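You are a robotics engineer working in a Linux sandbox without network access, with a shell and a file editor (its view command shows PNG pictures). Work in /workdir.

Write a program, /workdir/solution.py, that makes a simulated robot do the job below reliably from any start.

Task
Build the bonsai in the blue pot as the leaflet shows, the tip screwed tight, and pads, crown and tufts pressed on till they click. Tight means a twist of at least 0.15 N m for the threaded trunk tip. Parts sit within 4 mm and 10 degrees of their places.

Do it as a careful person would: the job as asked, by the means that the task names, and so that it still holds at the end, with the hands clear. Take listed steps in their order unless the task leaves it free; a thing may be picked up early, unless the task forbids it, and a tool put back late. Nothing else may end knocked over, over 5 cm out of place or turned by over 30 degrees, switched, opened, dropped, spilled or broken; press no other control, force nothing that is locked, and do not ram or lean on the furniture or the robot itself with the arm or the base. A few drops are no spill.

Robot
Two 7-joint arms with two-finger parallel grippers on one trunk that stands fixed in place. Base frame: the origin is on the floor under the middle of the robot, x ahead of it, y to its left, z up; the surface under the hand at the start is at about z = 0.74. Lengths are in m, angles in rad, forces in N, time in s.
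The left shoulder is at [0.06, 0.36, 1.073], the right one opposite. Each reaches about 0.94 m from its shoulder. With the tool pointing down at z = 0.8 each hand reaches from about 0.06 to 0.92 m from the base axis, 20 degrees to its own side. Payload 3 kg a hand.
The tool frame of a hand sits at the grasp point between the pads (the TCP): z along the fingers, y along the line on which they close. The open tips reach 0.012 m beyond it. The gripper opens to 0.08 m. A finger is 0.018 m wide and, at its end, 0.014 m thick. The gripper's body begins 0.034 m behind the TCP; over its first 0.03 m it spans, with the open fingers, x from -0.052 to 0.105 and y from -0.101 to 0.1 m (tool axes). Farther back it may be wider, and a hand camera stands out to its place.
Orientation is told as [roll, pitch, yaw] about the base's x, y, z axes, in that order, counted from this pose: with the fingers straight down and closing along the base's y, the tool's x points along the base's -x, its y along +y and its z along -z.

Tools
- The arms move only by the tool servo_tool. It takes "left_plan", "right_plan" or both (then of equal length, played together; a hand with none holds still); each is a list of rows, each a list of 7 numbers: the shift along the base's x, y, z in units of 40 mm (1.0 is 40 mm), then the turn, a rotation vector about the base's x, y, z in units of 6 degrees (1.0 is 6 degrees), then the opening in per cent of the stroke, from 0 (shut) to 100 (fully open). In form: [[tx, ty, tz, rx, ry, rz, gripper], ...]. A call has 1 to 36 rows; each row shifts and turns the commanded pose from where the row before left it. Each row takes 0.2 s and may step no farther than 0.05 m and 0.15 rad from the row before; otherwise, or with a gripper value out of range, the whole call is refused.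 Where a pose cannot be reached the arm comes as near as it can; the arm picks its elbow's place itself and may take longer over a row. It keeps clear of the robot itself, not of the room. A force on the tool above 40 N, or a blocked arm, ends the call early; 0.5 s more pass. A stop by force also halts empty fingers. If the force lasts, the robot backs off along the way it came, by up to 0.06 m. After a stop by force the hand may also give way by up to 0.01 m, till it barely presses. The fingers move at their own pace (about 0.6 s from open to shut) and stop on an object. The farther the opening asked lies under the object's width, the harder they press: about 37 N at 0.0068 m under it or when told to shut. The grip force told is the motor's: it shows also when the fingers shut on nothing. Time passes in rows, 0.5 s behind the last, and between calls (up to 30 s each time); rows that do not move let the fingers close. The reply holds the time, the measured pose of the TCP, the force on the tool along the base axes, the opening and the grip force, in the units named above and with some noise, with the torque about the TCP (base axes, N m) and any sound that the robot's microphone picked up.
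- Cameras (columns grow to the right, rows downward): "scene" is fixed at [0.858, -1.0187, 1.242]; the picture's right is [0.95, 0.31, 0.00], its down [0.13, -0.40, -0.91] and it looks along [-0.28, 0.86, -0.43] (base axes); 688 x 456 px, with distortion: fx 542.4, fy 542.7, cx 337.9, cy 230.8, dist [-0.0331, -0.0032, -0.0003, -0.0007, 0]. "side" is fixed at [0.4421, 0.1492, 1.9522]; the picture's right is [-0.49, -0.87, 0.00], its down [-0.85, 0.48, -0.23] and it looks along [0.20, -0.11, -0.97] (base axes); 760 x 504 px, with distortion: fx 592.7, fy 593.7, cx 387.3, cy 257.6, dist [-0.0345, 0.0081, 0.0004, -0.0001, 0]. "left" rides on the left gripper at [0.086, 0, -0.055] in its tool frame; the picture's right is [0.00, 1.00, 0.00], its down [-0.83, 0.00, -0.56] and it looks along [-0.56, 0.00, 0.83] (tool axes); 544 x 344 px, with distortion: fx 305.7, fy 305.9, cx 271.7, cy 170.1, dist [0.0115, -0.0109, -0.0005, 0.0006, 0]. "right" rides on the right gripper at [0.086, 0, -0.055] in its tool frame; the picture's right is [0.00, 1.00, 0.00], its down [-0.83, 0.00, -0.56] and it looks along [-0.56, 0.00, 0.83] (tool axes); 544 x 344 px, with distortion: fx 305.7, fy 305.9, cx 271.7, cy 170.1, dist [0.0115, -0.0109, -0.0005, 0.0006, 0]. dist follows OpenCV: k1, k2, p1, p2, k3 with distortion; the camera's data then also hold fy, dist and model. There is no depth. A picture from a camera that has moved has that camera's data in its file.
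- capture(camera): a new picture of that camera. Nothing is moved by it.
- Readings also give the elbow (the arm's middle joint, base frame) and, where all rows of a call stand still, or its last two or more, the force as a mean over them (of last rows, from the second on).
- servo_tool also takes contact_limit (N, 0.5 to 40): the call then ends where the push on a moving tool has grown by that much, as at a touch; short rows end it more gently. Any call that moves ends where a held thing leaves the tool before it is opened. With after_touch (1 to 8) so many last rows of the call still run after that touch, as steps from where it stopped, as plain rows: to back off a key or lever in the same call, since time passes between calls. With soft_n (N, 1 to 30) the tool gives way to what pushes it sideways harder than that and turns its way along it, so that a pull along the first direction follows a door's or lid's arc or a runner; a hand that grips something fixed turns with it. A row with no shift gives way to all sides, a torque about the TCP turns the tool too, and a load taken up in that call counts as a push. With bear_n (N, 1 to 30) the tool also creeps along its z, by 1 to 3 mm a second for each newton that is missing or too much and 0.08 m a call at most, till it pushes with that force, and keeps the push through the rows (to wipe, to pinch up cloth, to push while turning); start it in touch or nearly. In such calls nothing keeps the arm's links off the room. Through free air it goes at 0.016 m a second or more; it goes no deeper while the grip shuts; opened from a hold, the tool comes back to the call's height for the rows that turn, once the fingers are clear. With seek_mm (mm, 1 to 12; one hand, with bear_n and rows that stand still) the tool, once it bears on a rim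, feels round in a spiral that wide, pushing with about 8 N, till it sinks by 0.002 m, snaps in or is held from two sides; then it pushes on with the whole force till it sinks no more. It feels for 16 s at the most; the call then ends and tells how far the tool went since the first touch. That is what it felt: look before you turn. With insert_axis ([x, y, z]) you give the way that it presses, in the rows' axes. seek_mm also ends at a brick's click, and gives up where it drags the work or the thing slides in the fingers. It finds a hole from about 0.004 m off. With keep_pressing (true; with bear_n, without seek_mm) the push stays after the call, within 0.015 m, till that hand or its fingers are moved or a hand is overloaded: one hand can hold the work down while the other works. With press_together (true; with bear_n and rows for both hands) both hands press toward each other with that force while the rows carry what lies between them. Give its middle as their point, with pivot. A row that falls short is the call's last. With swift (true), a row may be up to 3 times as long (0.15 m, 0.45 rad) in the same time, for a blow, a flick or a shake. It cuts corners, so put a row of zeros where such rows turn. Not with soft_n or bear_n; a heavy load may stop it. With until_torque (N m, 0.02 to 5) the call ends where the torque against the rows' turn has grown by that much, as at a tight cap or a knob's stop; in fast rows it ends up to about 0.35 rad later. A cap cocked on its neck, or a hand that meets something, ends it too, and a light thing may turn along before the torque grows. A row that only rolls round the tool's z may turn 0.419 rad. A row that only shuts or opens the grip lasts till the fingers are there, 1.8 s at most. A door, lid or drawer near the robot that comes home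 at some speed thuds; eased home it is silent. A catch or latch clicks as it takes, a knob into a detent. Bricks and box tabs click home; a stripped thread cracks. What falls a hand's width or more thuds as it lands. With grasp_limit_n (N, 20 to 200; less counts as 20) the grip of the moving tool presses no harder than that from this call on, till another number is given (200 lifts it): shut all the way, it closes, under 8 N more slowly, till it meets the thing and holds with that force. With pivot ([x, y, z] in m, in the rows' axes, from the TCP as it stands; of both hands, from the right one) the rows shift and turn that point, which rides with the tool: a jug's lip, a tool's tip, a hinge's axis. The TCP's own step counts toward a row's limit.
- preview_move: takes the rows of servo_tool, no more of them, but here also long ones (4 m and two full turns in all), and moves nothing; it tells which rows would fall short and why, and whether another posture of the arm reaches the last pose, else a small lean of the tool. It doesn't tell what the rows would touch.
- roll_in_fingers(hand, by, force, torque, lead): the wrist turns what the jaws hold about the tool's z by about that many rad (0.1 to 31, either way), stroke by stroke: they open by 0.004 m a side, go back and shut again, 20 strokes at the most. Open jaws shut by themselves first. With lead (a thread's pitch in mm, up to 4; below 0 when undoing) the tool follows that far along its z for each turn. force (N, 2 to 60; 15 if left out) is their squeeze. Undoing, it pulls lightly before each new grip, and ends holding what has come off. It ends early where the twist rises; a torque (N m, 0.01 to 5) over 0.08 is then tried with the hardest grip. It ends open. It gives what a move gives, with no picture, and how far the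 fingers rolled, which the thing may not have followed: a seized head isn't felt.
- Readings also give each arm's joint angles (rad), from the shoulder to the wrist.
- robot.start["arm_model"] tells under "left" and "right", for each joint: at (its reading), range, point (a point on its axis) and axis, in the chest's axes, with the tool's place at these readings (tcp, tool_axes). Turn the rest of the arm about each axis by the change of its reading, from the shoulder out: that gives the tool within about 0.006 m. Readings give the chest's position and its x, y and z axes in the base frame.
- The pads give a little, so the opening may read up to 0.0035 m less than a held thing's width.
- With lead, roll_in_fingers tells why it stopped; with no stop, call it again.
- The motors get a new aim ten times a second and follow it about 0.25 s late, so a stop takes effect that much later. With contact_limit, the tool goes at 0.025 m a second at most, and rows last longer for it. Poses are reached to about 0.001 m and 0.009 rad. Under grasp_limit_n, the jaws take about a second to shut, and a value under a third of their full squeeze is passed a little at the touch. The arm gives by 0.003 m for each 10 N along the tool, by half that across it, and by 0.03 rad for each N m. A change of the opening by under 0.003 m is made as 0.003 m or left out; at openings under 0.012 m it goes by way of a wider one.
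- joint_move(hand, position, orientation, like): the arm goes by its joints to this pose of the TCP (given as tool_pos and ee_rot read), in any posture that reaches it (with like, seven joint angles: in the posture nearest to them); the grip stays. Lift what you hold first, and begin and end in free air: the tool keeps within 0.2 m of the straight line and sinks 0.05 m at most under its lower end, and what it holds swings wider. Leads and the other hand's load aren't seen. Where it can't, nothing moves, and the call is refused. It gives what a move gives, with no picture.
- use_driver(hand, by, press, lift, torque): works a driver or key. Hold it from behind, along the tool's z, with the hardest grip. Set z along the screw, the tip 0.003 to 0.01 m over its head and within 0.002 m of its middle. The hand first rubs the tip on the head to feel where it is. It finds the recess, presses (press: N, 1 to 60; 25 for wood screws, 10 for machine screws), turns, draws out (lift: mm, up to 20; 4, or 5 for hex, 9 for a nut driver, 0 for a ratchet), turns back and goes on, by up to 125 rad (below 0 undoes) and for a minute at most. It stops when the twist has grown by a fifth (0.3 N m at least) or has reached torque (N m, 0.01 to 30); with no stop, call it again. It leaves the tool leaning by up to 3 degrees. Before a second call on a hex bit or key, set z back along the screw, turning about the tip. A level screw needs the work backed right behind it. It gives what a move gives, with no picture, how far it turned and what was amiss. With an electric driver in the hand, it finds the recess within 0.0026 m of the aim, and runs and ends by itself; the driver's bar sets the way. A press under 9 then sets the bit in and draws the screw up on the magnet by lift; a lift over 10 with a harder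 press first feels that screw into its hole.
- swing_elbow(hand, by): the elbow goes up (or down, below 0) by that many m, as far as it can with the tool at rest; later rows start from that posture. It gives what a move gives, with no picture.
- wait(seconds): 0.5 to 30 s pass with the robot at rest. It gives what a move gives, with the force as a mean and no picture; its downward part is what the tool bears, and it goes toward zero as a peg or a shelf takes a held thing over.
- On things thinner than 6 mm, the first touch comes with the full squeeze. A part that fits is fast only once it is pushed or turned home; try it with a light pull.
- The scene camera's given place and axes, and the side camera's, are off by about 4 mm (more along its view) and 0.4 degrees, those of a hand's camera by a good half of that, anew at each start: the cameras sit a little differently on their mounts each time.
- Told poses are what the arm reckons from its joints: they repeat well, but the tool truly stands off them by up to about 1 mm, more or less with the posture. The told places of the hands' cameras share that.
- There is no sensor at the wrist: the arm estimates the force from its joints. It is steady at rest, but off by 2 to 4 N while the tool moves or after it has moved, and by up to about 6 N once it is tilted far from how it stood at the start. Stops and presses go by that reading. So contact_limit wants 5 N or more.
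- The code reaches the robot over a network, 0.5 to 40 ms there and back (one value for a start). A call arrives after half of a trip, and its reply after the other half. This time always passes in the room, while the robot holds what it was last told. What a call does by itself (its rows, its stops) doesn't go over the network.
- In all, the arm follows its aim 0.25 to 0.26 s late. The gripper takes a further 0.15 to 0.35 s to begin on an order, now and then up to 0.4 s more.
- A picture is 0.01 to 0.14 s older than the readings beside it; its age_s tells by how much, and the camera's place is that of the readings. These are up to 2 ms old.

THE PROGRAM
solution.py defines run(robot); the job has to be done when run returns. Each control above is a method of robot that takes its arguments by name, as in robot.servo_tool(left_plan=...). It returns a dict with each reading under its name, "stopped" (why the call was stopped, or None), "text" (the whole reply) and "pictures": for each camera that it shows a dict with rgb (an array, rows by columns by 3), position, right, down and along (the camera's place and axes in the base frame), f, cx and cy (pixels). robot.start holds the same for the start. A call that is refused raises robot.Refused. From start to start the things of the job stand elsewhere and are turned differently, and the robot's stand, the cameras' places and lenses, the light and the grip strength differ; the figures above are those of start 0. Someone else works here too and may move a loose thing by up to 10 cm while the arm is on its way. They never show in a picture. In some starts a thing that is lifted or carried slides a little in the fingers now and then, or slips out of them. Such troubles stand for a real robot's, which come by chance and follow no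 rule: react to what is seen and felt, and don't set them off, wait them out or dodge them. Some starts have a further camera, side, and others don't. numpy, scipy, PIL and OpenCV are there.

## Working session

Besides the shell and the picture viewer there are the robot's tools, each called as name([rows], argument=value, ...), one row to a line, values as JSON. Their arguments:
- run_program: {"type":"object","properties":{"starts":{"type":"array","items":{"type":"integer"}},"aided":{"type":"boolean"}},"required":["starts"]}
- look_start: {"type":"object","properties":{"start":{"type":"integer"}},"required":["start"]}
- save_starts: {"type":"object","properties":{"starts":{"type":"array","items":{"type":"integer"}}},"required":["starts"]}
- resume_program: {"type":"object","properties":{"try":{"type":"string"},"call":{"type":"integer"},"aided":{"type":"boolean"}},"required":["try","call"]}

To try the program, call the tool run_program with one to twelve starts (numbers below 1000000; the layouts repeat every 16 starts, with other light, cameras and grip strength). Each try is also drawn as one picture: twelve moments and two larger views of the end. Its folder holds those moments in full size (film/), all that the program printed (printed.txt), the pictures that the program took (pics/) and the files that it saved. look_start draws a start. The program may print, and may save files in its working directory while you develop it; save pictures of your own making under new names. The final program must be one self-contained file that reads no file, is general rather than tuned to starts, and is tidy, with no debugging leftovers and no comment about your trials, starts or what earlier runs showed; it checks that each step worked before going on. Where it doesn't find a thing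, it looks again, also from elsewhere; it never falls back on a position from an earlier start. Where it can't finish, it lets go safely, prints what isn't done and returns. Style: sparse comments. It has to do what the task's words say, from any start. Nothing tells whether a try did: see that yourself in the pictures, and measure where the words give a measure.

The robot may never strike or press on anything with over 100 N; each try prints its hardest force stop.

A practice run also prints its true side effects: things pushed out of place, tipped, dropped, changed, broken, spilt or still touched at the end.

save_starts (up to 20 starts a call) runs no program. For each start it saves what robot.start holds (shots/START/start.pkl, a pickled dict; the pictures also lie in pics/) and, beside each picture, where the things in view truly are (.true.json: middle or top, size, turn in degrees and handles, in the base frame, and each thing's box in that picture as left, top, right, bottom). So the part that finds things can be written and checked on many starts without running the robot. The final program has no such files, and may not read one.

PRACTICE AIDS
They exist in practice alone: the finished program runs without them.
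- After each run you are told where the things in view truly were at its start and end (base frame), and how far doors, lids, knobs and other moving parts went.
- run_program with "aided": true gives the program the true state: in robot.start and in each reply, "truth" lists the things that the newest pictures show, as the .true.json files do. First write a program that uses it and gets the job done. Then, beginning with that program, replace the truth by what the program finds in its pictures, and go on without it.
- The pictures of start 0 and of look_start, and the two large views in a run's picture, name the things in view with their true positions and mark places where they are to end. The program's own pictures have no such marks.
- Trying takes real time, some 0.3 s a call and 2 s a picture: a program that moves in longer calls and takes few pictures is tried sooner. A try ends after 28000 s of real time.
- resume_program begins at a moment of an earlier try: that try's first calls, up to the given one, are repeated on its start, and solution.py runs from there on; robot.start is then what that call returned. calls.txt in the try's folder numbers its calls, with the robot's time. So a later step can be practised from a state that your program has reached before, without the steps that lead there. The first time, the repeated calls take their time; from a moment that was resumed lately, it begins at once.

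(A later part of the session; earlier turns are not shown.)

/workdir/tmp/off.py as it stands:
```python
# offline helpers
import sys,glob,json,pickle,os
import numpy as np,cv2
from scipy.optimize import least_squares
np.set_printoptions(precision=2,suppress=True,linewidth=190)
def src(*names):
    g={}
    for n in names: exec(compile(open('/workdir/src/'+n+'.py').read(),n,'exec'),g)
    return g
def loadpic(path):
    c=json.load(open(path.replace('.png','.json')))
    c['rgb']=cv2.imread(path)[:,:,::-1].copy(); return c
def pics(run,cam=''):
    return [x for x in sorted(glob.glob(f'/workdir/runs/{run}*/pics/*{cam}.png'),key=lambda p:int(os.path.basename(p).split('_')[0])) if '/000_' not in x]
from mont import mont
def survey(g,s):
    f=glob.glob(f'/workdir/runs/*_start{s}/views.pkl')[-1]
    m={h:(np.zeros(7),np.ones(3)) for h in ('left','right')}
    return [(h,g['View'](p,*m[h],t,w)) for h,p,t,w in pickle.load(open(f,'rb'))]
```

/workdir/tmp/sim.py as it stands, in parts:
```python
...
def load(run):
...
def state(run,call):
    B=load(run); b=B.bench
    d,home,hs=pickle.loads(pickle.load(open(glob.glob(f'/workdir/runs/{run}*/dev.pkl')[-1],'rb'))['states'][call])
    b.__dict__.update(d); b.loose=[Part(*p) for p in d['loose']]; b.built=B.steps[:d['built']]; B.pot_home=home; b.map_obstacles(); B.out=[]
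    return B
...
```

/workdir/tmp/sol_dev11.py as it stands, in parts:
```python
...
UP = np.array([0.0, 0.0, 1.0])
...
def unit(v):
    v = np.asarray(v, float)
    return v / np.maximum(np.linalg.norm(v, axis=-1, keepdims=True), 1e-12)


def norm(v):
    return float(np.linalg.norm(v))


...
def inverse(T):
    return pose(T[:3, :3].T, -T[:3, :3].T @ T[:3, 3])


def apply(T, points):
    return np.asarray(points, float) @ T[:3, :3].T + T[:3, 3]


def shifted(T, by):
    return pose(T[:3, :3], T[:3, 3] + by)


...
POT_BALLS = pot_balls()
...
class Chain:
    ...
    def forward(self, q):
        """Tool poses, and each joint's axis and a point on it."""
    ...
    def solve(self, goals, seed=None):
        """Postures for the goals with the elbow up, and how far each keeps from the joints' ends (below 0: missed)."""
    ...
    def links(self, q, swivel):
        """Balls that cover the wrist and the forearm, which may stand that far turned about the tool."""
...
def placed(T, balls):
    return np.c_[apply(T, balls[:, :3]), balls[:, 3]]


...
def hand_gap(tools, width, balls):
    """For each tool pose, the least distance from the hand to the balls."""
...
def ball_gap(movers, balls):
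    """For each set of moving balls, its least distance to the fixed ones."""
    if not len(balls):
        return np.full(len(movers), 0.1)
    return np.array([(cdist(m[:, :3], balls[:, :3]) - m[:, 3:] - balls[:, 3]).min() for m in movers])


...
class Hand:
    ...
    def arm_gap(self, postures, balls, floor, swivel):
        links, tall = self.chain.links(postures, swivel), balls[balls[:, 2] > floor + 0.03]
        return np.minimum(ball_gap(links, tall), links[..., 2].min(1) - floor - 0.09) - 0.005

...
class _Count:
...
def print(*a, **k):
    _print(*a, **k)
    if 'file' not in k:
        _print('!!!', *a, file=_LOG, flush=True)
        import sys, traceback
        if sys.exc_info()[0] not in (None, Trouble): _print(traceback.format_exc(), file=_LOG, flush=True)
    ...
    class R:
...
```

View /workdir/tmp/b.png

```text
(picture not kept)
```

```bash
cd /workdir && head -c 29000 src/i_job.py
```

```text
# ---------------------------------------------------------------- the job

# Where the left hand looks over the table from, as x, y and pitch; the right one mirrors it.
SURVEY = [(0.4, 0.42, -22), (0.58, 0.42, -18), (0.62, 0.42, 12), (0.62, 0.24, 12), (0.62, 0.08, -15), (0.4, 0.1, -22)]
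SURVEY_HEIGHT = 0.34
AWKWARD, FEASIBLE = 2.0, 9.0  # costs of a plan; for an awkward one the bare pot is rather shifted
POT_SHIFTS, SEAT_MARGIN = (0.04, 0.08, 0.12), 0.0015
THREAD_LEAD, THREAD_TURN, TIGHT = 1.5, 27, 0.18  # mm, rad, N m
ATTEMPTS = 10


class Builder:
    def __init__(self, robot):
        readings = dict(robot.start)
        self.hands = [Hand(robot, name, readings) for name in HANDS]
        self.bench, self.steps = Bench(), leaflet_steps()
        self.pot_home, self.vain_searches = None, 0
        for hand in self.hands:
            hand.off_limits = self.other(hand).bulk(self.other(hand).home)

    # -- getting about

    def other(self, hand):
        return self.hands[hand is self.hands[0]]

    def park(self, hand):
        if norm(difference(hand.tool, hand.home)) > 0.02:
            hand.travel(hand.home, self.bench.balls(), self.bench.floor)

    def move(self, hand, goal):
        self.park(self.other(hand))
        hand.travel(goal, self.bench.balls(), self.bench.floor)

    # -- looking

    def survey(self):
        """Pictures of the whole table; after each search in vain they are taken from elsewhere."""
        views, aside = {hand: [] for hand in self.hands}, yawed(2.4 * self.vain_searches)[:, 0] * 0.04
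        aside *= self.vain_searches > 0
        self.vain_searches += 1
        for hand in self.hands:
            hand.opening = OPEN
            for x, y, pitch in SURVEY:
                self.move(hand, facing(aside + (x, hand.side * y, self.bench.floor + SURVEY_HEIGHT), 0, pitch))
                views[hand].append(hand.look())
            hand.gain[:] = 1 / table_colour(views[hand])
        return sum(views.values(), [])

    def look_round(self, hand, point, distance, count):
        """Pictures of a point from reachable poses that differ as much as they can."""
        bench, sight = self.bench, apply(hand.camera, UP * distance)
        tools = [facing((0, 0, 0), yaw, pitch) for yaw in range(0, 360, 20) for pitch in (-35, -15, 10)]
        tools = np.array([shifted(T, point - apply(T, sight)) for T in tools])
        costs = hand.rate(tools, OPEN, bench.balls() + [0, 0, 0, 0.015], bench.floor + 0.08, 0)
        tools, chosen = tools[costs < max(0.6, np.sort(costs)[2 * count])], []
        while len(chosen) < min(count, len(tools)):
            chosen.append(max(tools, key=lambda T: min(norm(difference(T, U)[3:]) for U in chosen or tools[:1])))
        views = []
        for T in sorted(chosen, key=lambda T: hand.chain.solve(T[None])[0][0, 6]):
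            self.move(hand, T)
            views.append(hand.look())
        return views

    def calibrate(self, survey):
        """Learns how the hand cameras really sit, from pictures of the pot and of the fingers."""
        bench, mounts = self.bench, [hand.mount for hand in self.hands]
        views = sum((self.look_round(hand, apply(bench.pot, UP * 0.1), 0.235, 4) for hand in self.hands[::-1]), [])
        views += [view for view in survey if view.inside(view.project(bench.pot[:3, 3]), 30)]
        model, hidden, pot, spread = bench.pot_model(), bench.masks(views), bench.pot, doubt(0.005, 0.003, 0.003, 0.05)
        for fingers in (False, True):
            pot = fit_pose(model, pot, views, spread, (8, 8, 6, 4, 3, 2), hidden, mounts, fingers).T
        if sum(fit_pose(model, pot, [view], np.full(6, 1e-4), (2,), [mask]).belied(0.4)
               for view, mask in zip(views, hidden)) > 1:
            for mount in mounts:
                mount[:] = 0
            raise Trouble("the pot moved while it was looked at")
        bench.floor = pot[2, 3]
        bench.pot = self.pot_home = pose(yawed(heading(pot[:3, 0])), pot[:3, 3])

    def take_stock(self):
        """Finds the pot and all loose parts afresh."""
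        bench, before, views = self.bench, self.bench.pot, self.survey()
        bench.map_fixtures(views)
        if not bench.find_pot(views):
            raise Trouble("the pot was not found")
        if self.pot_home is None:
            self.calibrate(views)
        elif norm(bench.pot[:2, 3] - before[:2, 3]) > 0.02:
            self.pot_home = bench.pot
        wanted, closer = Counter(step.kind for step in self.steps if step not in bench.built), []
        bench.find_parts(views, wanted)
        if wanted - bench.count():
            closer = sum((self.look_round(hand, apply(bench.pot, UP * 0.09), 0.25, 4) for hand in self.hands[::-1]), [])
            self.refit_pot(closer)
            bench.find_parts(views + closer, wanted)
        for part in [part for part in bench.loose if not part.sure and part.kind not in (*SECTIONS, "tip")]:
            self.inspect(part)
        for kind in wanted - bench.count() if closer else ():
            self.search_pot(kind, closer)
        if len(bench.loose) + len(bench.built) >= len(self.steps):
            self.vain_searches = 0

    def retake_stock(self):
        """Takes stock in the midst of plans that rest on the pot's place."""
        home = self.pot_home
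        self.take_stock()
        if self.pot_home is not home:
            raise Trouble("the pot has been moved")

    def inspect(self, part):
        """Looks closely at which way up a part lies."""
        bench, middle = self.bench, apply(part.T, middle_of(part.kind))
        views = self.look_round(self.hands[int(middle[1] < 0)], middle, 0.19, 3)
        if views:
            middles = [middle, *(middle + ring(0, 0, 0, 0.006, 4))] if part.kind in HOLLOWS else [middle]
            fit = fit_posture(part.kind, middles, views, bench.masks(views, bench.pot_bodies()))
            part.sure, xy = tilt_of(fit.T) < 0.2, fit.T[:2, 3]
            part.T = resting(part.kind, xy, bench.floor_at(xy)) if part.sure else fit.T
            if fit.share() < 0.35:
                bench.loose.remove(part)

    def search_pot(self, kind, views):
        """Looks on the pot for a part that is missing from the table; it may have dropped into its place."""
        bench, step = self.bench, self.steps[len(self.bench.built)]
        if kind == step.kind and kind not in LEAFY:
            bench.built.append(step)
            if self.sits(step, views, 0.002, step.entry * (kind == "tip")):
                return
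            bench.built.remove(step)
        fit = bench.find_perched(kind, views)
        if fit.share() > 0.55:
            T = max(fit.T, grounded(kind, fit.T, bench.floor + MOSS * MM), key=lambda T: T[2, 3])
            bench.loose.append(Part(kind, T, perched=True))

    def refit_part(self, part, views):
        bench, T = self.bench, part.T
        free = part.kind in SECTIONS or part.perched or tilt_of(T) > 0.1
        spread = doubt(0.004, 0.003, 0.06, 0.1) if free else doubt(0.004, 0.0005, 0.005, 0.001)
        hidden = bench.masks(views, bench.tree_bodies() if part.perched else bench.pot_bodies())
        fit = fit_pose(part.model, T, views, spread, (10, 6, 4, 3), hidden)
        if fit.belied(0.25 if part.kind in HOLLOWS else 0.45):
            raise Trouble(f"the {part.name} is not where it was")
        part.T = fit.T if part.kind in SECTIONS else untwisted(fit.T, T)

    def refit_pot(self, views):
        bench, fit = self.bench, self.bench.fit_pot(views)
        if fit.latest > 80 and fit.belied(0.33):
            raise Trouble("the pot is not where it was")
        bench.pot = pose(yawed(heading(fit.T[:3, 0])), [*fit.T[:2, 3], bench.floor])
        return fit.T

    def refit_built(self, step, pot, views, across=0.0007, height=0.0007):
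        """Fits a built part; of a section it notes how it is turned on the rod."""
        model, hidden = self.bench.pot_model(step), self.bench.masks(views)
        starts = [pot @ step.seat]
        if step.kind in SECTIONS:
            starts = [pot @ step.place @ pose(yawed(yaw)) for yaw in (0, -0.05, 0.05)]
        fit = fit_best(model, starts, views, hidden, doubt(across, height, 0.006, 0.03), (8, 5, 3, 2))
        if step.kind in SECTIONS and fit.share(BARK) > 0.45:
            step.askew = np.clip(difference(fit.T, pot @ step.place)[5], -0.08, 0.08)
        return fit

    def refit_seat(self, step, views):
        """The pose of a step's seat as the pictures from above show it."""
        views = [view for view in views if view.camera[2, 2] < -0.1]
        pot = self.refit_pot(views)
        if step.on is not None:
            fit = self.refit_built(step.on, pot, views)
            pot = fit.T @ inverse(step.on.seat) if fit.share() > 0.4 else pot
        return pot @ step.seat

    @staticmethod
    def fit_held(hand, start, view):
        kind, model = hand.part.kind, hand.part.model
        spread = np.r_[0.003, 0.001, 0.003, (0.02, 0.08, 0.02) if kind in SECTIONS else (0.01, 0.05, 0.01)]
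        search = [view.from_tool()], None, spread, (14, 10, 6, 4, 3)
        fit = fit_best(model, [start], *search)
        if fit.belied(0.7):
            slides = [shifted(pose(turn([0, sag, 0])) @ start, -hand.tool[2, :3] * drop * MM)
                      for drop in (-5, 0, 5, 10, 15) for sag in ((0, -0.17, 0.17) if kind in SECTIONS else (0,))]
            slid = fit_best(model, slides, *search)
            fit = slid if slid.share() > fit.share() + 0.1 else fit
        if fit.belied(0.4):
            raise Trouble(f"the {hand.part.name} has shifted in the fingers")
        return fit.T if kind in SECTIONS else untwisted(fit.T, start)

    def refit_hold(self, hand, view):
        """Corrects the held part's pose; a round part's uneven outline only tells how far it has slid."""
        kind, seen = hand.part.kind, self.fit_held(hand, hand.seen, view)
        if kind in SECTIONS:
            hand.hold = hand.seen = seen
        elif norm(difference(seen, hand.seen)[:3]) > (0.0045 if kind in HOLLOWS else 0.0023):
            hand.hold, hand.seen = seen @ inverse(hand.seen) @ hand.hold, seen
        if kind in HOLLOWS:
            foot = fit_pose(foot_model(kind), hand.hold, [view.from_tool()], doubt(0.002, 0.002, 0.001, 0.001),
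                            (14, 10, 6, 4, 3, 2))
            if len(foot.seen) > 15 and foot.share() > 0.75:
                hand.hold = pose(hand.hold[:3, :3], foot.T[:3, 3])
        view.load = kind, hand.hold

    # -- planning

    def ahead(self, part, step):
        """The obstacles as they will be when the step's turn comes."""
        bench, index = self.bench, self.steps.index(step)
        gone = {step.kind for step in self.steps[len(bench.built):index]} - {step.kind for step in self.steps[index:]}
        return bench.balls([part] + [other for other in bench.loose if other.kind in gone], self.steps[:index])

    def at_part(self, part, balls):
        return Visit(equivalents(part.kind, part.T), balls, self.bench.floor)

    def at_seat(self, step, balls, pot=None):
        seat = (self.bench.pot if pot is None else pot) @ step.seat
        return Visit(equivalents(step.kind, seat), balls, self.bench.floor, PLAY_TO_LEAVE, step.entry)

    def plan(self, part, step, enough=0.0):
        balls, options = self.ahead(part, step), [] if part.astray else holds(part.kind, step.entry)
        return plan_carry(self.hands, options, self.at_part(part, balls), self.at_seat(step, balls), enough=enough)

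    def serves(self, pot, thing, limit, margin):
        """Whether, with the pot there, a part can be picked up, or a seat be reached within that cost and margin."""
        bench = self.bench
        if isinstance(thing, Part):
            balls = np.vstack([bench.balls(bench.loose, pot=pot), placed(pot, POT_BALLS) + [0, 0, 0, 0.003]])
            return plan_carry(self.hands, holds(thing.kind), self.at_part(thing, balls), enough=FEASIBLE) is not None
        pot = shifted(pot, [3 * margin, 0, 0])
        balls = bench.balls(bench.loose, self.steps[:self.steps.index(thing)], pot) + [0, 0, 0, margin]
        plan = plan_carry(self.hands, holds(thing.kind, thing.entry), self.at_seat(thing, balls, pot), enough=limit)
        return plan is not None and plan.cost < limit

    def first_serving(self, pots, things, limit=FEASIBLE, margin=0.0):
        for pot in pots:
            failed = next((thing for thing in things if not self.serves(pot, thing, limit, margin)), None)
            if failed is None:
                return pot
            things = [failed] + [thing for thing in things if thing is not failed]
        return None

    # -- carrying

    def take(self, part, plan):
        """Picks the part up; False where the closer look shows that the plan won't do."""
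        hand, hold, bench, views = plan.hand, plan.hold, self.bench, []
        part.T, hand.opening = plan.start, hold.width + PLAY_TO_PICK
        self.move(hand, shifted(part.T @ inverse(hold.T), UP * HIGH))
        for height in (LOW, 0.03):
            views.append(hand.look())
            self.refit_part(part, views)
            tool = part.T @ inverse(hold.T)
            if not hand.clears(tool, bench.balls([part]), bench.floor):
                return False
            hand.settle(shifted(tool, UP * height))
        if hand.feel(tool) > 0.003:
            bench.snags = np.vstack([bench.snags, hand.fingertips()])
            raise Trouble(f"the fingers met something beside the {part.name}")
        hand.settle(tool)
        hand.jaws(0)
        if not min(hold.width, GRIPS[part.kind][1] * MM) - 0.009 < hand.width < hold.width + 0.003:
            hand.jaws(hold.width + PLAY_TO_PICK)
            raise Trouble(f"the grip missed the {part.name}")
        hand.part, hand.hold, hand.gripped = part, inverse(hand.tool) @ part.T, hand.width
        hand.hold[1, 3] = hold.T[1, 3]
        bench.loose.remove(part)
        hand.seen = hand.hold
        bench.snags = bench.snags[:0]
        rod = apply(bench.pot, np.r_[ROD, STUD_TOP] * MM) - part.T[:3, 3]
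        hand.rise(0.04 + max(rod[2], 0) * (norm(rod[:2]) < 0.01), 0.008)
        return True

    @staticmethod
    def let_go(hand):
        hand.jaws(hand.width + PLAY_TO_LEAVE + 0.003)
        hand.part = None

    def set_down(self, hand, goal):
        part, tool = hand.part, goal @ inverse(hand.hold)
        self.move(hand, shifted(tool, UP * LOW))
        spare = hand_height(tool[None], hand.width)[0] - self.bench.floor - 0.001
        hand.feel(shifted(tool, -UP * min(0.004 if part.astray else 0.001, spare)))
        hand.check_load()
        part.sure, part.perched = not part.astray, False
        part.T = grounded(part.kind, hand.tool @ hand.hold, self.bench.floor)
        self.bench.loose.append(part)
        self.let_go(hand)
        hand.rise(LOW, 0.01)

    def lay_down(self, hand, tilts):
        """Sets the held part down wherever the hand can."""
        bench, part, regions = self.bench, hand.part, (STAGE, (0.55, 0.4 * hand.side))
        spots = np.vstack([bench.free_spots(part, tilt, near) for near, tilt in product(regions, tilts)])
        costs = hand.rate(spots @ inverse(hand.hold), hand.width + 0.01, bench.balls(), bench.floor, LOW)
        if np.isinf(costs).all():
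            raise Trouble(f"no spot to lay the {part.name} down")
        self.set_down(hand, spots[costs.argmin()])
        part.sure = False

    def hand_over(self, giver, plan):
        """Passes the held part to the other hand in mid-air."""
        bench, part, taker, hold = self.bench, giver.part, plan.hand, plan.hold
        self.refit_hold(giver, giver.look())
        self.move(giver, plan.start @ inverse(giver.hold))
        tool, taker.opening = giver.tool @ giver.hold @ inverse(hold.T), hold.width + PLAY_TO_PICK + 0.003
        taker.travel(backed(tool, APART), np.vstack([bench.balls(), giver.bulk(giver.tool)]), bench.floor)
        try:
            taker.settle(backed(tool, 0.03))
            if taker.feel(tool) > 0.003:
                raise Trouble(f"the hands met beside the {part.name}")
            taker.jaws(0)
            if not hold.width - 0.009 < taker.width < hold.width + 0.003:
                taker.jaws(hold.width + PLAY_TO_PICK)
                raise Trouble(f"the second hand missed the {part.name}")
            taker.part, taker.hold, taker.seen, taker.gripped = part, hold.T, hold.T, taker.width
            self.let_go(giver)
        finally:
            empty = giver if taker.part else taker
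            full = self.other(empty)
            empty.go(backed(empty.tool, APART), 0.01)
            empty.travel(empty.home, np.vstack([bench.balls(), full.bulk(full.tool)]), bench.floor)

    def turn_over(self, part):
        """Stands a tumbled part up by passing it from hand to hand; tells whether there is a way to."""
        plans = plan_handover(self.hands, part.kind, self.at_part(part, self.bench.balls([part])))
        if plans and self.take(part, plans[0]):
            self.hand_over(plans[0].hand, plans[1])
            self.lay_down(plans[1].hand, [0])
            self.retake_stock()
        return bool(plans)

    def move_aside(self, part, step=None):
        """Takes a part to a free spot, given a step to one from which it can go to its seat; tells whether it did."""
        bench, kind, balls = self.bench, part.kind, self.bench.balls([part])
        if tilt_of(part.T) > 2.3 and part.tumbled:
            return self.turn_over(part)
        for tilt in part.rests:
            spots = Visit(bench.free_spots(part, tilt), balls, bench.floor, PLAY_TO_LEAVE)
            plan = len(spots.poses) and plan_carry(self.hands, holds(kind), self.at_part(part, balls), spots)
            if plan:
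                break
        if not plan and part.tumbled:
            return self.turn_over(part)
        if plan and step and not part.astray:
            served = spots.poses[np.isfinite(spots.costs(plan.hand, plan.hold))]
            later = self.ahead(part, step)
            starts = Visit(np.vstack([equivalents(kind, T)[:36:9] for T in served]), later, bench.floor)
            onward = plan_carry(self.hands, holds(kind, step.entry), starts, self.at_seat(step, later))
            if onward:
                spots.poses = equivalents(kind, onward.start)
                plan = plan_carry(self.hands, holds(kind), self.at_part(part, balls), spots) or plan
            elif norm(plan.goal[:2, 3] - part.T[:2, 3]) < 0.12:
                return False
        if plan and self.take(part, plan):
            self.set_down(plan.hand, plan.goal)
            if tilt or kind in SECTIONS or not part.sure:
                self.retake_stock()
        return bool(plan)

    def free_up(self, part, step):
        """Moves the part to a better spot, or else a neighbour out of its way; tells whether it did."""
        if self.move_aside(part, step):
            return True
        plan = plan_carry(self.hands, holds(part.kind), self.at_part(part, self.bench.balls(self.bench.loose)))
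        for other in self.bench.loose[:] if plan else ():
            visit = Visit(plan.start[None], placed(other.T, BALLS[other.kind]), self.bench.floor)
            if other is not part and np.isinf(visit.costs(plan.hand, plan.hold)[0]) and self.move_aside(other):
                return True
        return False

    def reach_for_pot(self, goal):
        """Clears the pot's way to the goal and brings a hand over it; returns that hand's plan, or None."""
        bench, swept = self.bench, self.bench.swept(goal)
        bench.reserved = np.vstack([bench.reserved, swept])
        for rechecked in (False, True):
            for _ in range(8):
                if not any(map(self.move_aside, bench.in_way(swept))):
                    break
            visits = [Visit(T[None], bench.balls(bench.loose, pot=T), bench.floor, 0.02) for T in (bench.pot, goal)]
            plan = plan_carry(self.hands, pot_holds(bench.built), *visits)
            if bench.in_way(swept) or not plan:
                return None
            views = self.look_round(plan.hand, goal[:3, 3], 0.3, 2)
            plan.hand.opening = plan.hold.width + 0.02
            self.move(plan.hand, shifted(bench.pot @ inverse(plan.hold.T), UP * LOW))
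            views.append(plan.hand.look())
            self.refit_pot(views[-1:])
            if rechecked or bench.looks_bare(swept, views):
                return plan
            self.retake_stock()

    def shift_pot(self, goal):
        """Lifts the pot a little and sets it down at the goal, or back again where it doesn't stand flat there."""
        bench, way = self.bench, difference(goal, self.bench.pot)
        plan = norm(way[:3]) + 0.1 * abs(way[5]) > 0.01 and self.reach_for_pot(goal)
        if not plan:
            return
        hand, hold, opening = plan.hand, inverse(plan.hold.T), plan.hand.opening
        hand.settle(shifted(bench.pot @ hold, UP * LOW))
        hand.feel(bench.pot @ hold)
        hand.jaws(0)
        if not plan.hold.width - 0.006 < hand.width < plan.hold.width + 0.002:
            raise Trouble("the grip missed the pot")
        for end in (goal, bench.pot):
            way = [nudged(bench.pot, difference(end, bench.pot) * t) @ hold for t in np.linspace(0, 1, 11)]
            hand.rise(0.008, CREEP)
            hand.follow(*((shifted(T, UP * 0.008), SLOW) for T in way[1:]))
            hand.feel(way[-1])
            bench.pot = nudged(end, difference(hand.tool, way[-1]) * [1, 1, 0, 0, 0, 1])
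            if hand.width < 0.002 or not bench.fit_pot([hand.look()]).belied(0.55):
                break
        hand.jaws(opening)
        hand.rise(LOW, 0.01)
        self.refit_pot([hand.look()])
        if norm(bench.pot[:3, 3] - goal[:3, 3]) > 0.015:
            raise Trouble("the pot did not get to its new place")

    def unbar(self, part):
        """Shifts the pot off a part that it bars, and takes the part out from behind it."""
        bench, place = self.bench, part.T[:3, 3].copy()
        spot = self.first_serving(chain([bench.pot], bench.pot_spots(bench.pot, POT_SHIFTS)), [part])
        if spot is not None and spot is not bench.pot:
            self.shift_pot(spot)
            for _ in range(3):
                if part not in bench.loose or norm(part.T[:3, 3] - place) > 0.02 or not self.free_up(part, None):
                    break

    def place_pot(self, fussy):
        """Shifts the pot a little where it bars a part or has a seat out of reach or, if fussy, nearly so."""
        bench, steps = self.bench, self.steps[len(self.bench.built):]
        for part in bench.near_pot():
            self.unbar(part)
        near_home = norm(bench.pot[:3, 3] - self.pot_home[:3, 3]) < POT_SHIFTS[0] + 0.004
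        stay = bench.pot if near_home or bench.built else self.pot_home
        # the bare stud is a poor handle, so before the tip only its own seat counts
        things = steps[:1] if steps[0].kind == "tip" else [step for step in steps if step.kind not in SECTIONS]
        things += [part for part in bench.near_pot() if part.T[0, 3] > bench.pot[0, 3] - 0.05]
        demands = [(POT_SHIFTS[:1], AWKWARD, SEAT_MARGIN), (POT_SHIFTS, FEASIBLE, SEAT_MARGIN)] if fussy else []
        demands += [((), FEASIBLE, 0), (POT_SHIFTS, FEASIBLE, SEAT_MARGIN), (POT_SHIFTS, FEASIBLE, 0)]
        for radii, limit, margin in demands:
            spot = self.first_serving(chain([stay], bench.pot_spots(self.pot_home, radii)), things, limit, margin)
            if spot is not None:
                break
        self.shift_pot(stay if spot is None else spot)
        bench.reserved = bench.reserved[:0]

    def make_room(self):
        """Rights the parts that have tumbled, and moves aside those that the growing tree would hem in."""
        bench = self.bench
        for _ in range(6):
            if not any(self.free_up(part, None) for part in bench.loose[:] if part.astray):
                break
        for step in {step.kind: step for step in self.steps[len(bench.built) + 1:]}.values():
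            for part in bench.parts(step.kind):
                for _ in range(4):
                    if part not in bench.loose or self.plan(part, step, FEASIBLE) or not self.free_up(part, step):
                        break

    def fetch(self, step):
        """Picks up a part for the step, moving it or its neighbours aside where one grasp won't do."""
        for _ in range(6):
            parts = self.bench.parts(step.kind)[:3]
            if not parts:
                raise Trouble(f"no {name_of(step.kind)} was found")
            for part in parts:
                if plan := self.plan(part, step):
                    break
            if plan and self.take(part, plan):
                return plan
            if not plan and not any(self.free_up(part, step) for part in parts):
                break
        self.bench.snags = self.bench.snags[:0]
        raise Trouble(f"no grasp takes the {name_of(step.kind)} to its place")

    # -- assembling

    def bring(self, step, plan):
        """Takes the held part to just above its entry; returns the part's pose when seated."""
        hand, bench, views = plan.hand, self.bench, []
        self.move(hand, shifted(plan.goal @ inverse(hand.hold), UP * (step.entry + HIGH)))
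        for height in (LOW, 0.014):
            views.append(hand.look())
            self.refit_hold(hand, views[-1])
            seat = self.refit_seat(step, views)
            goal = seat if step.kind in SECTIONS else untwisted(seat, plan.goal)
            tool = goal @ inverse(hand.hold)
            if not hand.clears(shifted(tool, UP * (plan.hold.drop + 0.002)), bench.balls(), bench.floor):
                raise Trouble(f"this hold of the {hand.part.name} leaves the hand no room")
            hand.settle(shifted(tool, UP * (step.entry + height)))
        return goal

    @staticmethod
    def lower(hand, goal, by):
        """Lowers the held part till it touches or is `by` above the goal; returns its height above the goal."""
        if height_over(hand, goal) > by:
            hand.feel(shifted(hand.aim, UP * (by - height_over(hand, goal))))
        hand.check_load()
        return height_over(hand, goal)

    def seat_rock(self, hand, step, goal):
        """Feels for the hollow, always next to the deepest spot so far."""
        untried = [np.zeros(3), *ring(0, 0, 0, 1.8, 6), *ring(0, 0, 0, 3.5, 12)]
        deepest, offsets, heights = untried[0], [], []
        for _ in range(6):
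            offsets.append(untried.pop(np.linalg.norm(untried - deepest, axis=1).argmin()))
            hand.settle(shifted(goal @ inverse(hand.hold), offsets[-1] * MM + UP * (step.entry + 0.008)))
            heights.append(self.lower(hand, goal, -0.002))
            if heights[-1] < 0.003:
                return True
            hand.rise(0.012, SLOW)
            if abs(hand.width - hand.gripped) > 0.002:
                raise Trouble(f"the {step.kind} has turned in the fingers")
            self.refit_hold(hand, hand.look())
            deepest = offsets[np.argmin(heights + 0.0002 * np.linalg.norm(offsets, axis=1))]
        return False

    def press_on(self, hand, step, goal):
        """Presses till the click; tells whether the part is on its peg."""
        hand.clicked = False
        if self.lower(hand, goal, -0.002) > step.entry + 0.005:
            raise Trouble(f"something is in the way of the {step.kind}")
        for force in (19, 24, 29):
            if not hand.clicked and height_over(hand, goal) > -0.008:
                hand.check_load()
                hand.press(force, seek=6 * (height_over(hand, goal) > 0.004))
        step.clicked = hand.clicked
        if not step.clicked:
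            self.refit_hold(hand, hand.look())
        return step.clicked or norm(difference(hand.tool @ hand.hold, goal)[:3]) < 0.005

    def push_home(self, step):
        """Presses with the shut fingers round the top of a part that is on its peg but has not clicked."""
        bench, seats = self.bench, equivalents(step.kind, self.bench.pot @ step.seat)
        visit = Visit(seats, bench.balls(built=bench.built[:-1]), bench.floor, play=0)
        plan = plan_carry(self.hands, pushing_holds(step.kind), visit)
        if plan is None:
            raise Trouble(f"no hand reaches the top of the {step.name}")
        hand = plan.hand
        hand.opening = 0.0
        self.move(hand, shifted(plan.goal @ inverse(plan.hold.T), UP * LOW))
        tool = untwisted(self.refit_seat(step, [hand.look()]), plan.goal) @ inverse(plan.hold.T)
        hand.clicked = False
        for aside in ring(0, 0, 0, 0.0015, 4):
            if not hand.clicked:
                hand.settle(shifted(tool, aside + UP * 0.015))
                hand.feel(shifted(tool, aside - UP * 0.005))
                if abs(hand.tool[2, 3] - tool[2, 3]) < 0.008:
                    hand.press(30)
                hand.rise(0.015, SLOW)
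        step.clicked = hand.clicked
        hand.rise(HIGH)
        hand.jaws(OPEN)
        if not step.clicked:
            self.confirm(hand, step)

    def 
```

```bash
cd /workdir && tail -c +29001 src/i_job.py
```

```text
thread(self, hand, goal, drop):
        for _ in range(3):
            if self.lower(hand, goal, drop or -0.002) < drop + 0.003:
                return True
            hand.press(9, seek=3)
        return False

    def stand_tip(self, hand, step, goal):
        if self.lower(hand, goal, 0.003) > step.entry - 0.0025:
            hand.press(8, seek=3)
        return -0.002 < height_over(hand, goal) < step.entry - 0.0025

    def screw_tip(self, step):
        bench, opening = self.bench, 0.04
        tools = shifted(bench.pot @ step.seat, UP * 0.004) @ YAWS @ inverse(pose(DOWNWARD, UP * 0.017))
        costs = [hand.rate(tools, opening + 0.005, bench.balls(), bench.floor, HIGH) for hand in self.hands]
        hand, cost = min(zip(self.hands, costs), key=lambda pair: np.sort(pair[1])[:18].clip(0, 3).sum())
        tool = tools[cost.argmin()]
        hand.opening = opening
        self.move(hand, shifted(tool, UP * LOW))
        tool[:2, 3] = self.refit_seat(step, [hand.look()])[:2, 3]
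        hand.settle(shifted(tool, UP * 0.03))
        hand.feel(tool)
        hand.settle(tool)
        hand.jaws(0)
        if not 0.02 < hand.width < 0.029:
            bench.built.remove(step)
            raise Trouble("the tip is not on the stud")
        turned = 0.0
        for squeeze in (26, 26, 35, 50, 50):
            for _ in range(3):
                reply = hand.note(hand.robot.roll_in_fingers(hand=hand.name, by=max(THREAD_TURN + 3 - turned, 8),
                                                             lead=THREAD_LEAD, torque=TIGHT + 0.04))
                turned += reply["fingers rolled"]
                if reply["stopped"] or turned > THREAD_TURN:
                    break
            stops = 0
            for torque in (TIGHT + 0.1, TIGHT, TIGHT, TIGHT):
                if stops < 2:
                    hand.jaws(opening)
                    hand.turn_wrist(hand.chain.range[6].mean())
                    stops += hand.twist(torque, squeeze)
            hand.opening = opening
            hand.play([np.zeros(6)], grasp_limit_n=200)
            hand.turn_wrist(hand.chain.range[6].mean())
            if stops == 2:
                hand.rise(LOW)
                return hand
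        raise Trouble("the tip did not get tight")

    def insert(self, plan, step, goal):
        """Puts the held part home; tells whether it went."""
        if step.kind in SECTIONS:
            return self.thread(plan.hand, goal, plan.hold.drop)
        way = self.seat_rock if step.kind in HOLLOWS else self.stand_tip if step.kind == "tip" else self.press_on
        return way(plan.hand, step, goal)

    def place(self, step):
        step.askew = 0.0
        plan = self.fetch(step)
        hand = plan.hand
        for _ in range(3):
            goal = self.bring(step, plan)
            home = self.insert(plan, step, goal)
            if home:
                self.let_go(hand)
                self.bench.built.append(step)
            hand.rise(max(step.entry - height_over(hand, goal), 0) + LOW, 0.01)
            if home:
                return hand
        raise Trouble(f"the {step.name} did not go home")

    def straighten(self, step):
        """Turns a section to the middle of its play: the jaws shut on a twig's end where that belongs."""
        bench = self.bench
        for _ in range(2):
            if abs(step.askew) * max(norm(nodes[-1][:2]) for nodes in SECTIONS[step.kind][3]) < 1.8:
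                return
            visit = Visit((bench.pot @ step.place)[None], bench.balls(), bench.floor, 0.024)
            plan = plan_carry(self.hands, swinging_holds(step.kind), visit)
            if plan is None:
                return
            hand = plan.hand
            hand.opening = plan.hold.width + visit.play
            self.move(hand, shifted(plan.goal @ inverse(plan.hold.T), UP * LOW))
            tool = self.refit_pot([hand.look()]) @ step.place @ inverse(plan.hold.T)
            hand.settle(shifted(tool, UP * 0.02))
            if hand.feel(tool) < 0.003:
                hand.settle(tool)
                hand.jaws(plan.hold.width - 0.001)
                hand.jaws(plan.hold.width + visit.play)
                step.askew = 0.0
            hand.rise(HIGH, 0.01)
            self.confirm(hand, step)

    def sits(self, step, views, across, above=0.0):
        """Whether the pictures show a built part in its place, or at most that far above it."""
        pot = self.refit_pot(views)
        fit = self.refit_built(step, pot, views, across, 0.004)
        miss = difference(fit.T, pot @ step.seat)[:3]
        miss[2] -= np.clip(miss[2], 0, above + 0.0025 * (step.kind in SECTIONS))
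        return fit.share() > (0.68 if step.kind in HOLLOWS else 0.55) and norm(miss) < 0.0035

    def confirm(self, hand, step):
        """Checks that a part sits in its place, in doubt also from elsewhere."""
        views, seat = [hand.look()], (self.bench.pot @ step.seat)[:3, 3]
        if self.sits(step, views, 0.0007) or self.sits(step, self.look_round(hand, seat, 0.2, 3) + views, 0.002):
            return
        if step.kind != "tip":
            self.bench.built.remove(step)
        raise Trouble(f"the {step.name} does not sit in its place")

    def do(self, step):
        if step not in self.bench.built:
            hand = self.place(step)
            if step.kind in HOLLOWS or step.kind in SECTIONS:
                self.confirm(hand, step)
        if step.kind in SECTIONS:
            self.straighten(step)
        if step.kind in LEAFY and not step.clicked:
            self.push_home(step)
        if step.kind == "tip":
            self.confirm(self.screw_tip(step), step)

    def free_hands(self):
        """Backs both hands out and lays down what they still hold."""
        bench = self.bench
        for hand in self.hands:
            if hand.lost:
                hand.part = None
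            if not hand.part and not hand.opening:
                hand.opening = max(hand.width + 0.01, 0.03)
                hand.play([np.zeros(6)], grasp_limit_n=200)
            if hand.tool[2, 3] < bench.floor + 0.26:
                hand.rise(bench.floor + 0.26 - hand.tool[2, 3])
            if hand.part:
                try:
                    self.lay_down(hand, {0, None})
                except Trouble:
                    hand.feel(shifted(hand.tool, UP * (bench.floor + 0.012 - hand.tool[2, 3])))
                    self.let_go(hand)
                    hand.rise(0.25)

    def attempt(self, step, fresh):
        """Tries a step till it is done, taking stock after each trouble; tells whether it is."""
        for count in range(ATTEMPTS):
            try:
                if not fresh:
                    self.free_hands()
                    self.take_stock()
                    if step not in self.bench.built:
                        self.place_pot(fussy=not self.bench.built or count > 3)
                    self.make_room()
                self.do(step)
                return True
            except Exception as trouble:
                print(f"{step.name}: {trouble}")
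                fresh = False
        return False

    def build(self):
        done = 0
        while done < len(self.steps) and self.attempt(self.steps[done], fresh=done > 0):
            done += 1
        try:
            self.free_hands()
            for hand in self.hands:
                self.park(hand)
        except Exception as trouble:
            print(f"While withdrawing: {trouble}")
        missing = [step.name for step in self.steps[done:]]
        print("Not done: " + ", ".join(missing) if missing else "The bonsai is built.")


def height_over(hand, goal):
    return (hand.tool @ hand.hold)[2, 3] - goal[2, 3]


def run(robot):
    Builder(robot).build()
```

```bash
cd /workdir/tmp && cat > w1.py <<'EOF'
from sim import *
np.set_printoptions(precision=3,suppress=True,linewidth=200)
B=state('058_start147',263); b=B.bench; h=B.hands[1]
q=np.array([0.457, 0.915, -0.127, 1.497, -1.136, 0.981, -0.911])
T,axes,pts=h.chain.forward(q[None]); print(T[0]); print(pts[0])
balls=placed(b.pot,POT_BALLS); tall=balls[balls[:,2]>b.floor+.03]
print('rod top',balls[balls[:,2].argmax()])
for sw in (0,0.15,0.3):
    L=h.chain.links(q[None],sw); print('real',sw,ball_gap(L,tall))
qp,sl=h.chain.solve(T); print(qp,sl)
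for sw in (0,0.15,0.3):
    L=h.chain.links(qp,sw); print('plan',sw,ball_gap(L,tall))
print('hand',hand_gap(T,0.026,balls))
L=h.chain.links(q[None],0)[0][:7]; top=balls[balls[:,2].argmax()]
print(np.linalg.norm(L[:,:3]-top[:3],axis=1)-L[:,3])
# rod top in forearm frame
wrist,elbow=pts[0,5],pts[0,3]; e=unit(elbow-wrist); inward=-np.sign(h.chain.point[1,1])*axes[0,5]
d=top[:3]-wrist; print('along',d@e, (d@e)/norm(elbow-wrist),'inward',d@inward,'other',d@np.cross(e,inward), 'e.inw',e@inward)
G=shifted(T[0],UP*-0.045)
qp,sl=h.chain.solve(G[None]); print(qp,sl, h.arm_gap(qp,balls,b.floor,.15))
EOF
python3 w1.py
```

```text
[[ 0.287 -0.868  0.406  0.767]
 [-0.491 -0.497 -0.716 -0.228]
 [ 0.823  0.006 -0.569  0.809]
 [ 0.     0.     0.     1.   ]]
[[ 0.06  -0.36   1.073]
 [ 0.06  -0.36   1.073]
 [ 0.285 -0.25   1.266]
 [ 0.334 -0.237  1.201]
 [ 0.638 -0.141  0.972]
 [ 0.638 -0.141  0.972]
 [ 0.727 -0.156  0.866]]
rod top [ 0.635 -0.015  0.939  0.003]
real 0 [0.067]
real 0.15 [0.061]
real 0.3 [0.052]
[[ 0.464  0.916 -0.137  1.497 -1.128  0.977 -0.913]] [0.812]
plan 0 [0.067]
plan 0.15 [0.061]
plan 0.3 [0.052]
hand [0.023]
[0.072 0.132 0.215 0.305 0.073 0.115 0.167]
along -0.04698941791983123 -0.11964502880607322 inward 0.033857717488806886 other -0.11043814466974772 e.inw 0.1905352310168841
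[[ 0.471  1.018 -0.151  1.435 -1.128  0.952 -0.876]] [0.71] [0.02]
```

```bash
cd /workdir/tmp && cat >> w1.py <<'EOF'
import json
from PIL import Image
out=[]
for name in ('259_scene','261_side'):
    j=json.load(open(f'/workdir/runs/059_start147/pics/{name}.json')); im=np.array(Image.open(f'/workdir/runs/059_start147/pics/{name}.png').convert('RGB'))
    P=np.array(j['position']); R=np.array([j['right'],j['down'],j['along']])
    im=cv2.resize(im,None,fx=3,fy=3,interpolation=cv2.INTER_CUBIC)
    def pr(p):
        c=R@(p-P); return (np.array([j['cx'],j['cy']])+j['f']*c[:2]/c[2]+.5)*3, j['f']/c[2]*3
    for l in L:
        uv,s=pr(l[:3]); cv2.circle(im,tuple(np.int32(uv)),int(s*l[3]),(255,0,0),1)
    for l in tall:
        uv,s=pr(l[:3]); cv2.circle(im,tuple(np.int32(uv)),1,(0,255,255),1)
    for p in pts[0]:
        uv,s=pr(p); cv2.circle(im,tuple(np.int32(uv)),4,(255,255,0),-1)
    u,v=np.int32(pr(pts[0,5])[0]); out.append(im[v-380:v+380,u-380:u+380])
Image.fromarray(np.hstack(out)).save('b.png')
EOF
python3 w1.py >/dev/null
```

```text
(no output)
```

View /workdir/tmp/b.png

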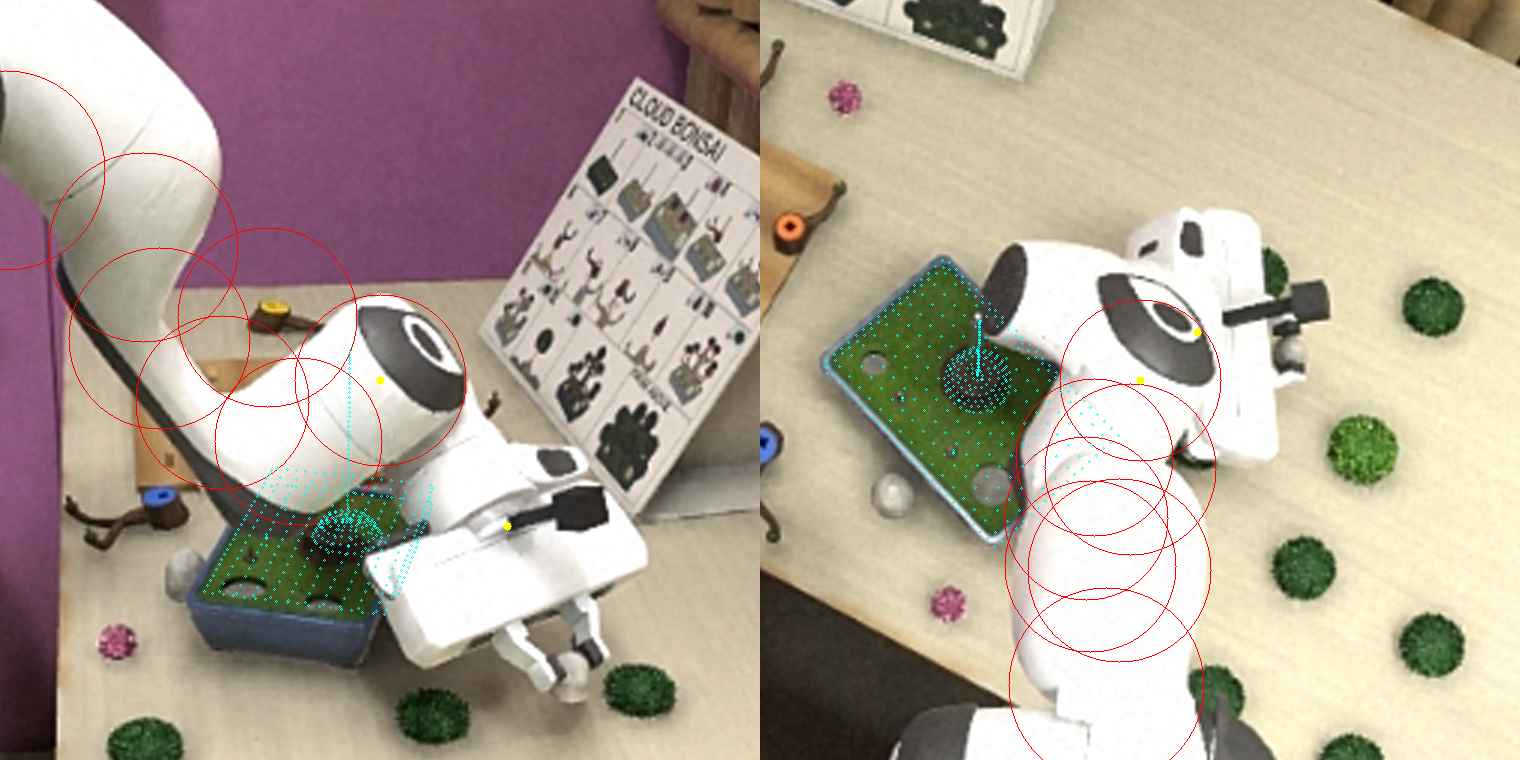

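```bash
cd /workdir/tmp && cat >> w1.py <<'EOF'
Ti=inverse(T[0]); print('rod in tool'); print(apply(Ti,tall[tall[:,2]>0.9][:,:3])[::3]); print('wrist',apply(Ti,wrist))
out=[]
for name in ('259_scene','261_side'):
    j=json.load(open(f'/workdir/runs/059_start147/pics/{name}.json')); im=np.array(Image.open(f'/workdir/runs/059_start147/pics/{name}.png').convert('RGB'))
    P=np.array(j['position']); R=np.array([j['right'],j['down'],j['along']])
    im=cv2.resize(im,None,fx=4,fy=4,interpolation=cv2.INTER_CUBIC)
    def pr(p):
        c=R@(p-P); return (np.array([j['cx'],j['cy']])+j['f']*c[:2]/c[2]+.5)*4, j['f']/c[2]*4
    for z,r,col in ((-.112,.046,(255,0,0)),(-.16,.046,(255,0,0)),(-.215,.046,(255,0,0)),(-.255,.046,(0,0,255))):
        uv,s=pr(apply(T[0],[0,0,z])); cv2.circle(im,tuple(np.int32(uv)),int(s*r),col,1)
    u,v=np.int32(pr(apply(T[0],[0,0,-.2]))[0]); out.append(im[v-300:v+300,u-330:u+330])
Image.fromarray(np.hstack(out)).save('b.png')
EOF
python3 w1.py | tail -12; grep -n "HAND_BOXES\|hand_boxes\|hand_balls" ../src/*.py
```

```text
plan 0.15 [0.061]
plan 0.3 [0.052]
hand [0.023]
[0.072 0.132 0.215 0.305 0.073 0.115 0.167]
along -0.04698941791983123 -0.11964502880607322 inward 0.033857717488806886 other -0.11043814466974772 e.inw 0.1905352310168841
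[[ 0.471  1.018 -0.151  1.435 -1.128  0.952 -0.876]] [0.71] [0.02]
rod in tool
[[-0.066  0.01  -0.258]
 [-0.056  0.01  -0.265]
 [-0.047  0.01  -0.272]
 [-0.039  0.01  -0.277]]
wrist [ 0.054  0.069 -0.207]
../src/d_arm.py:67:HAND_BOXES = [(-20, 20, -101, 101, -45, -34, 0), (-27, 27, -102, 102, -60, -45, 0), (-32, 32, -103, 103, -107, -60, 0),
../src/d_arm.py:72:def hand_boxes(width):
../src/d_arm.py:77:    boxes = np.array(fingers + HAND_BOXES, float) * MM
../src/d_arm.py:81:def hand_balls(width):
../src/d_arm.py:84:    return np.vstack([balls_at(centre + lattice * half, radius) for centre, half, radius in zip(*hand_boxes(width))])
../src/d_arm.py:93:    centre, half, radius = hand_boxes(width)
../src/d_arm.py:100:    centre, half, radius = hand_boxes(width)
../src/h_plan.py:214:        body = placed(inverse(first.T), hand_balls(first.width + PLAY_TO_PICK))
../src/h_plan.py:217:                    first, placed(inverse(second.T), hand_balls(second.width + PLAY_TO_PICK))):
```

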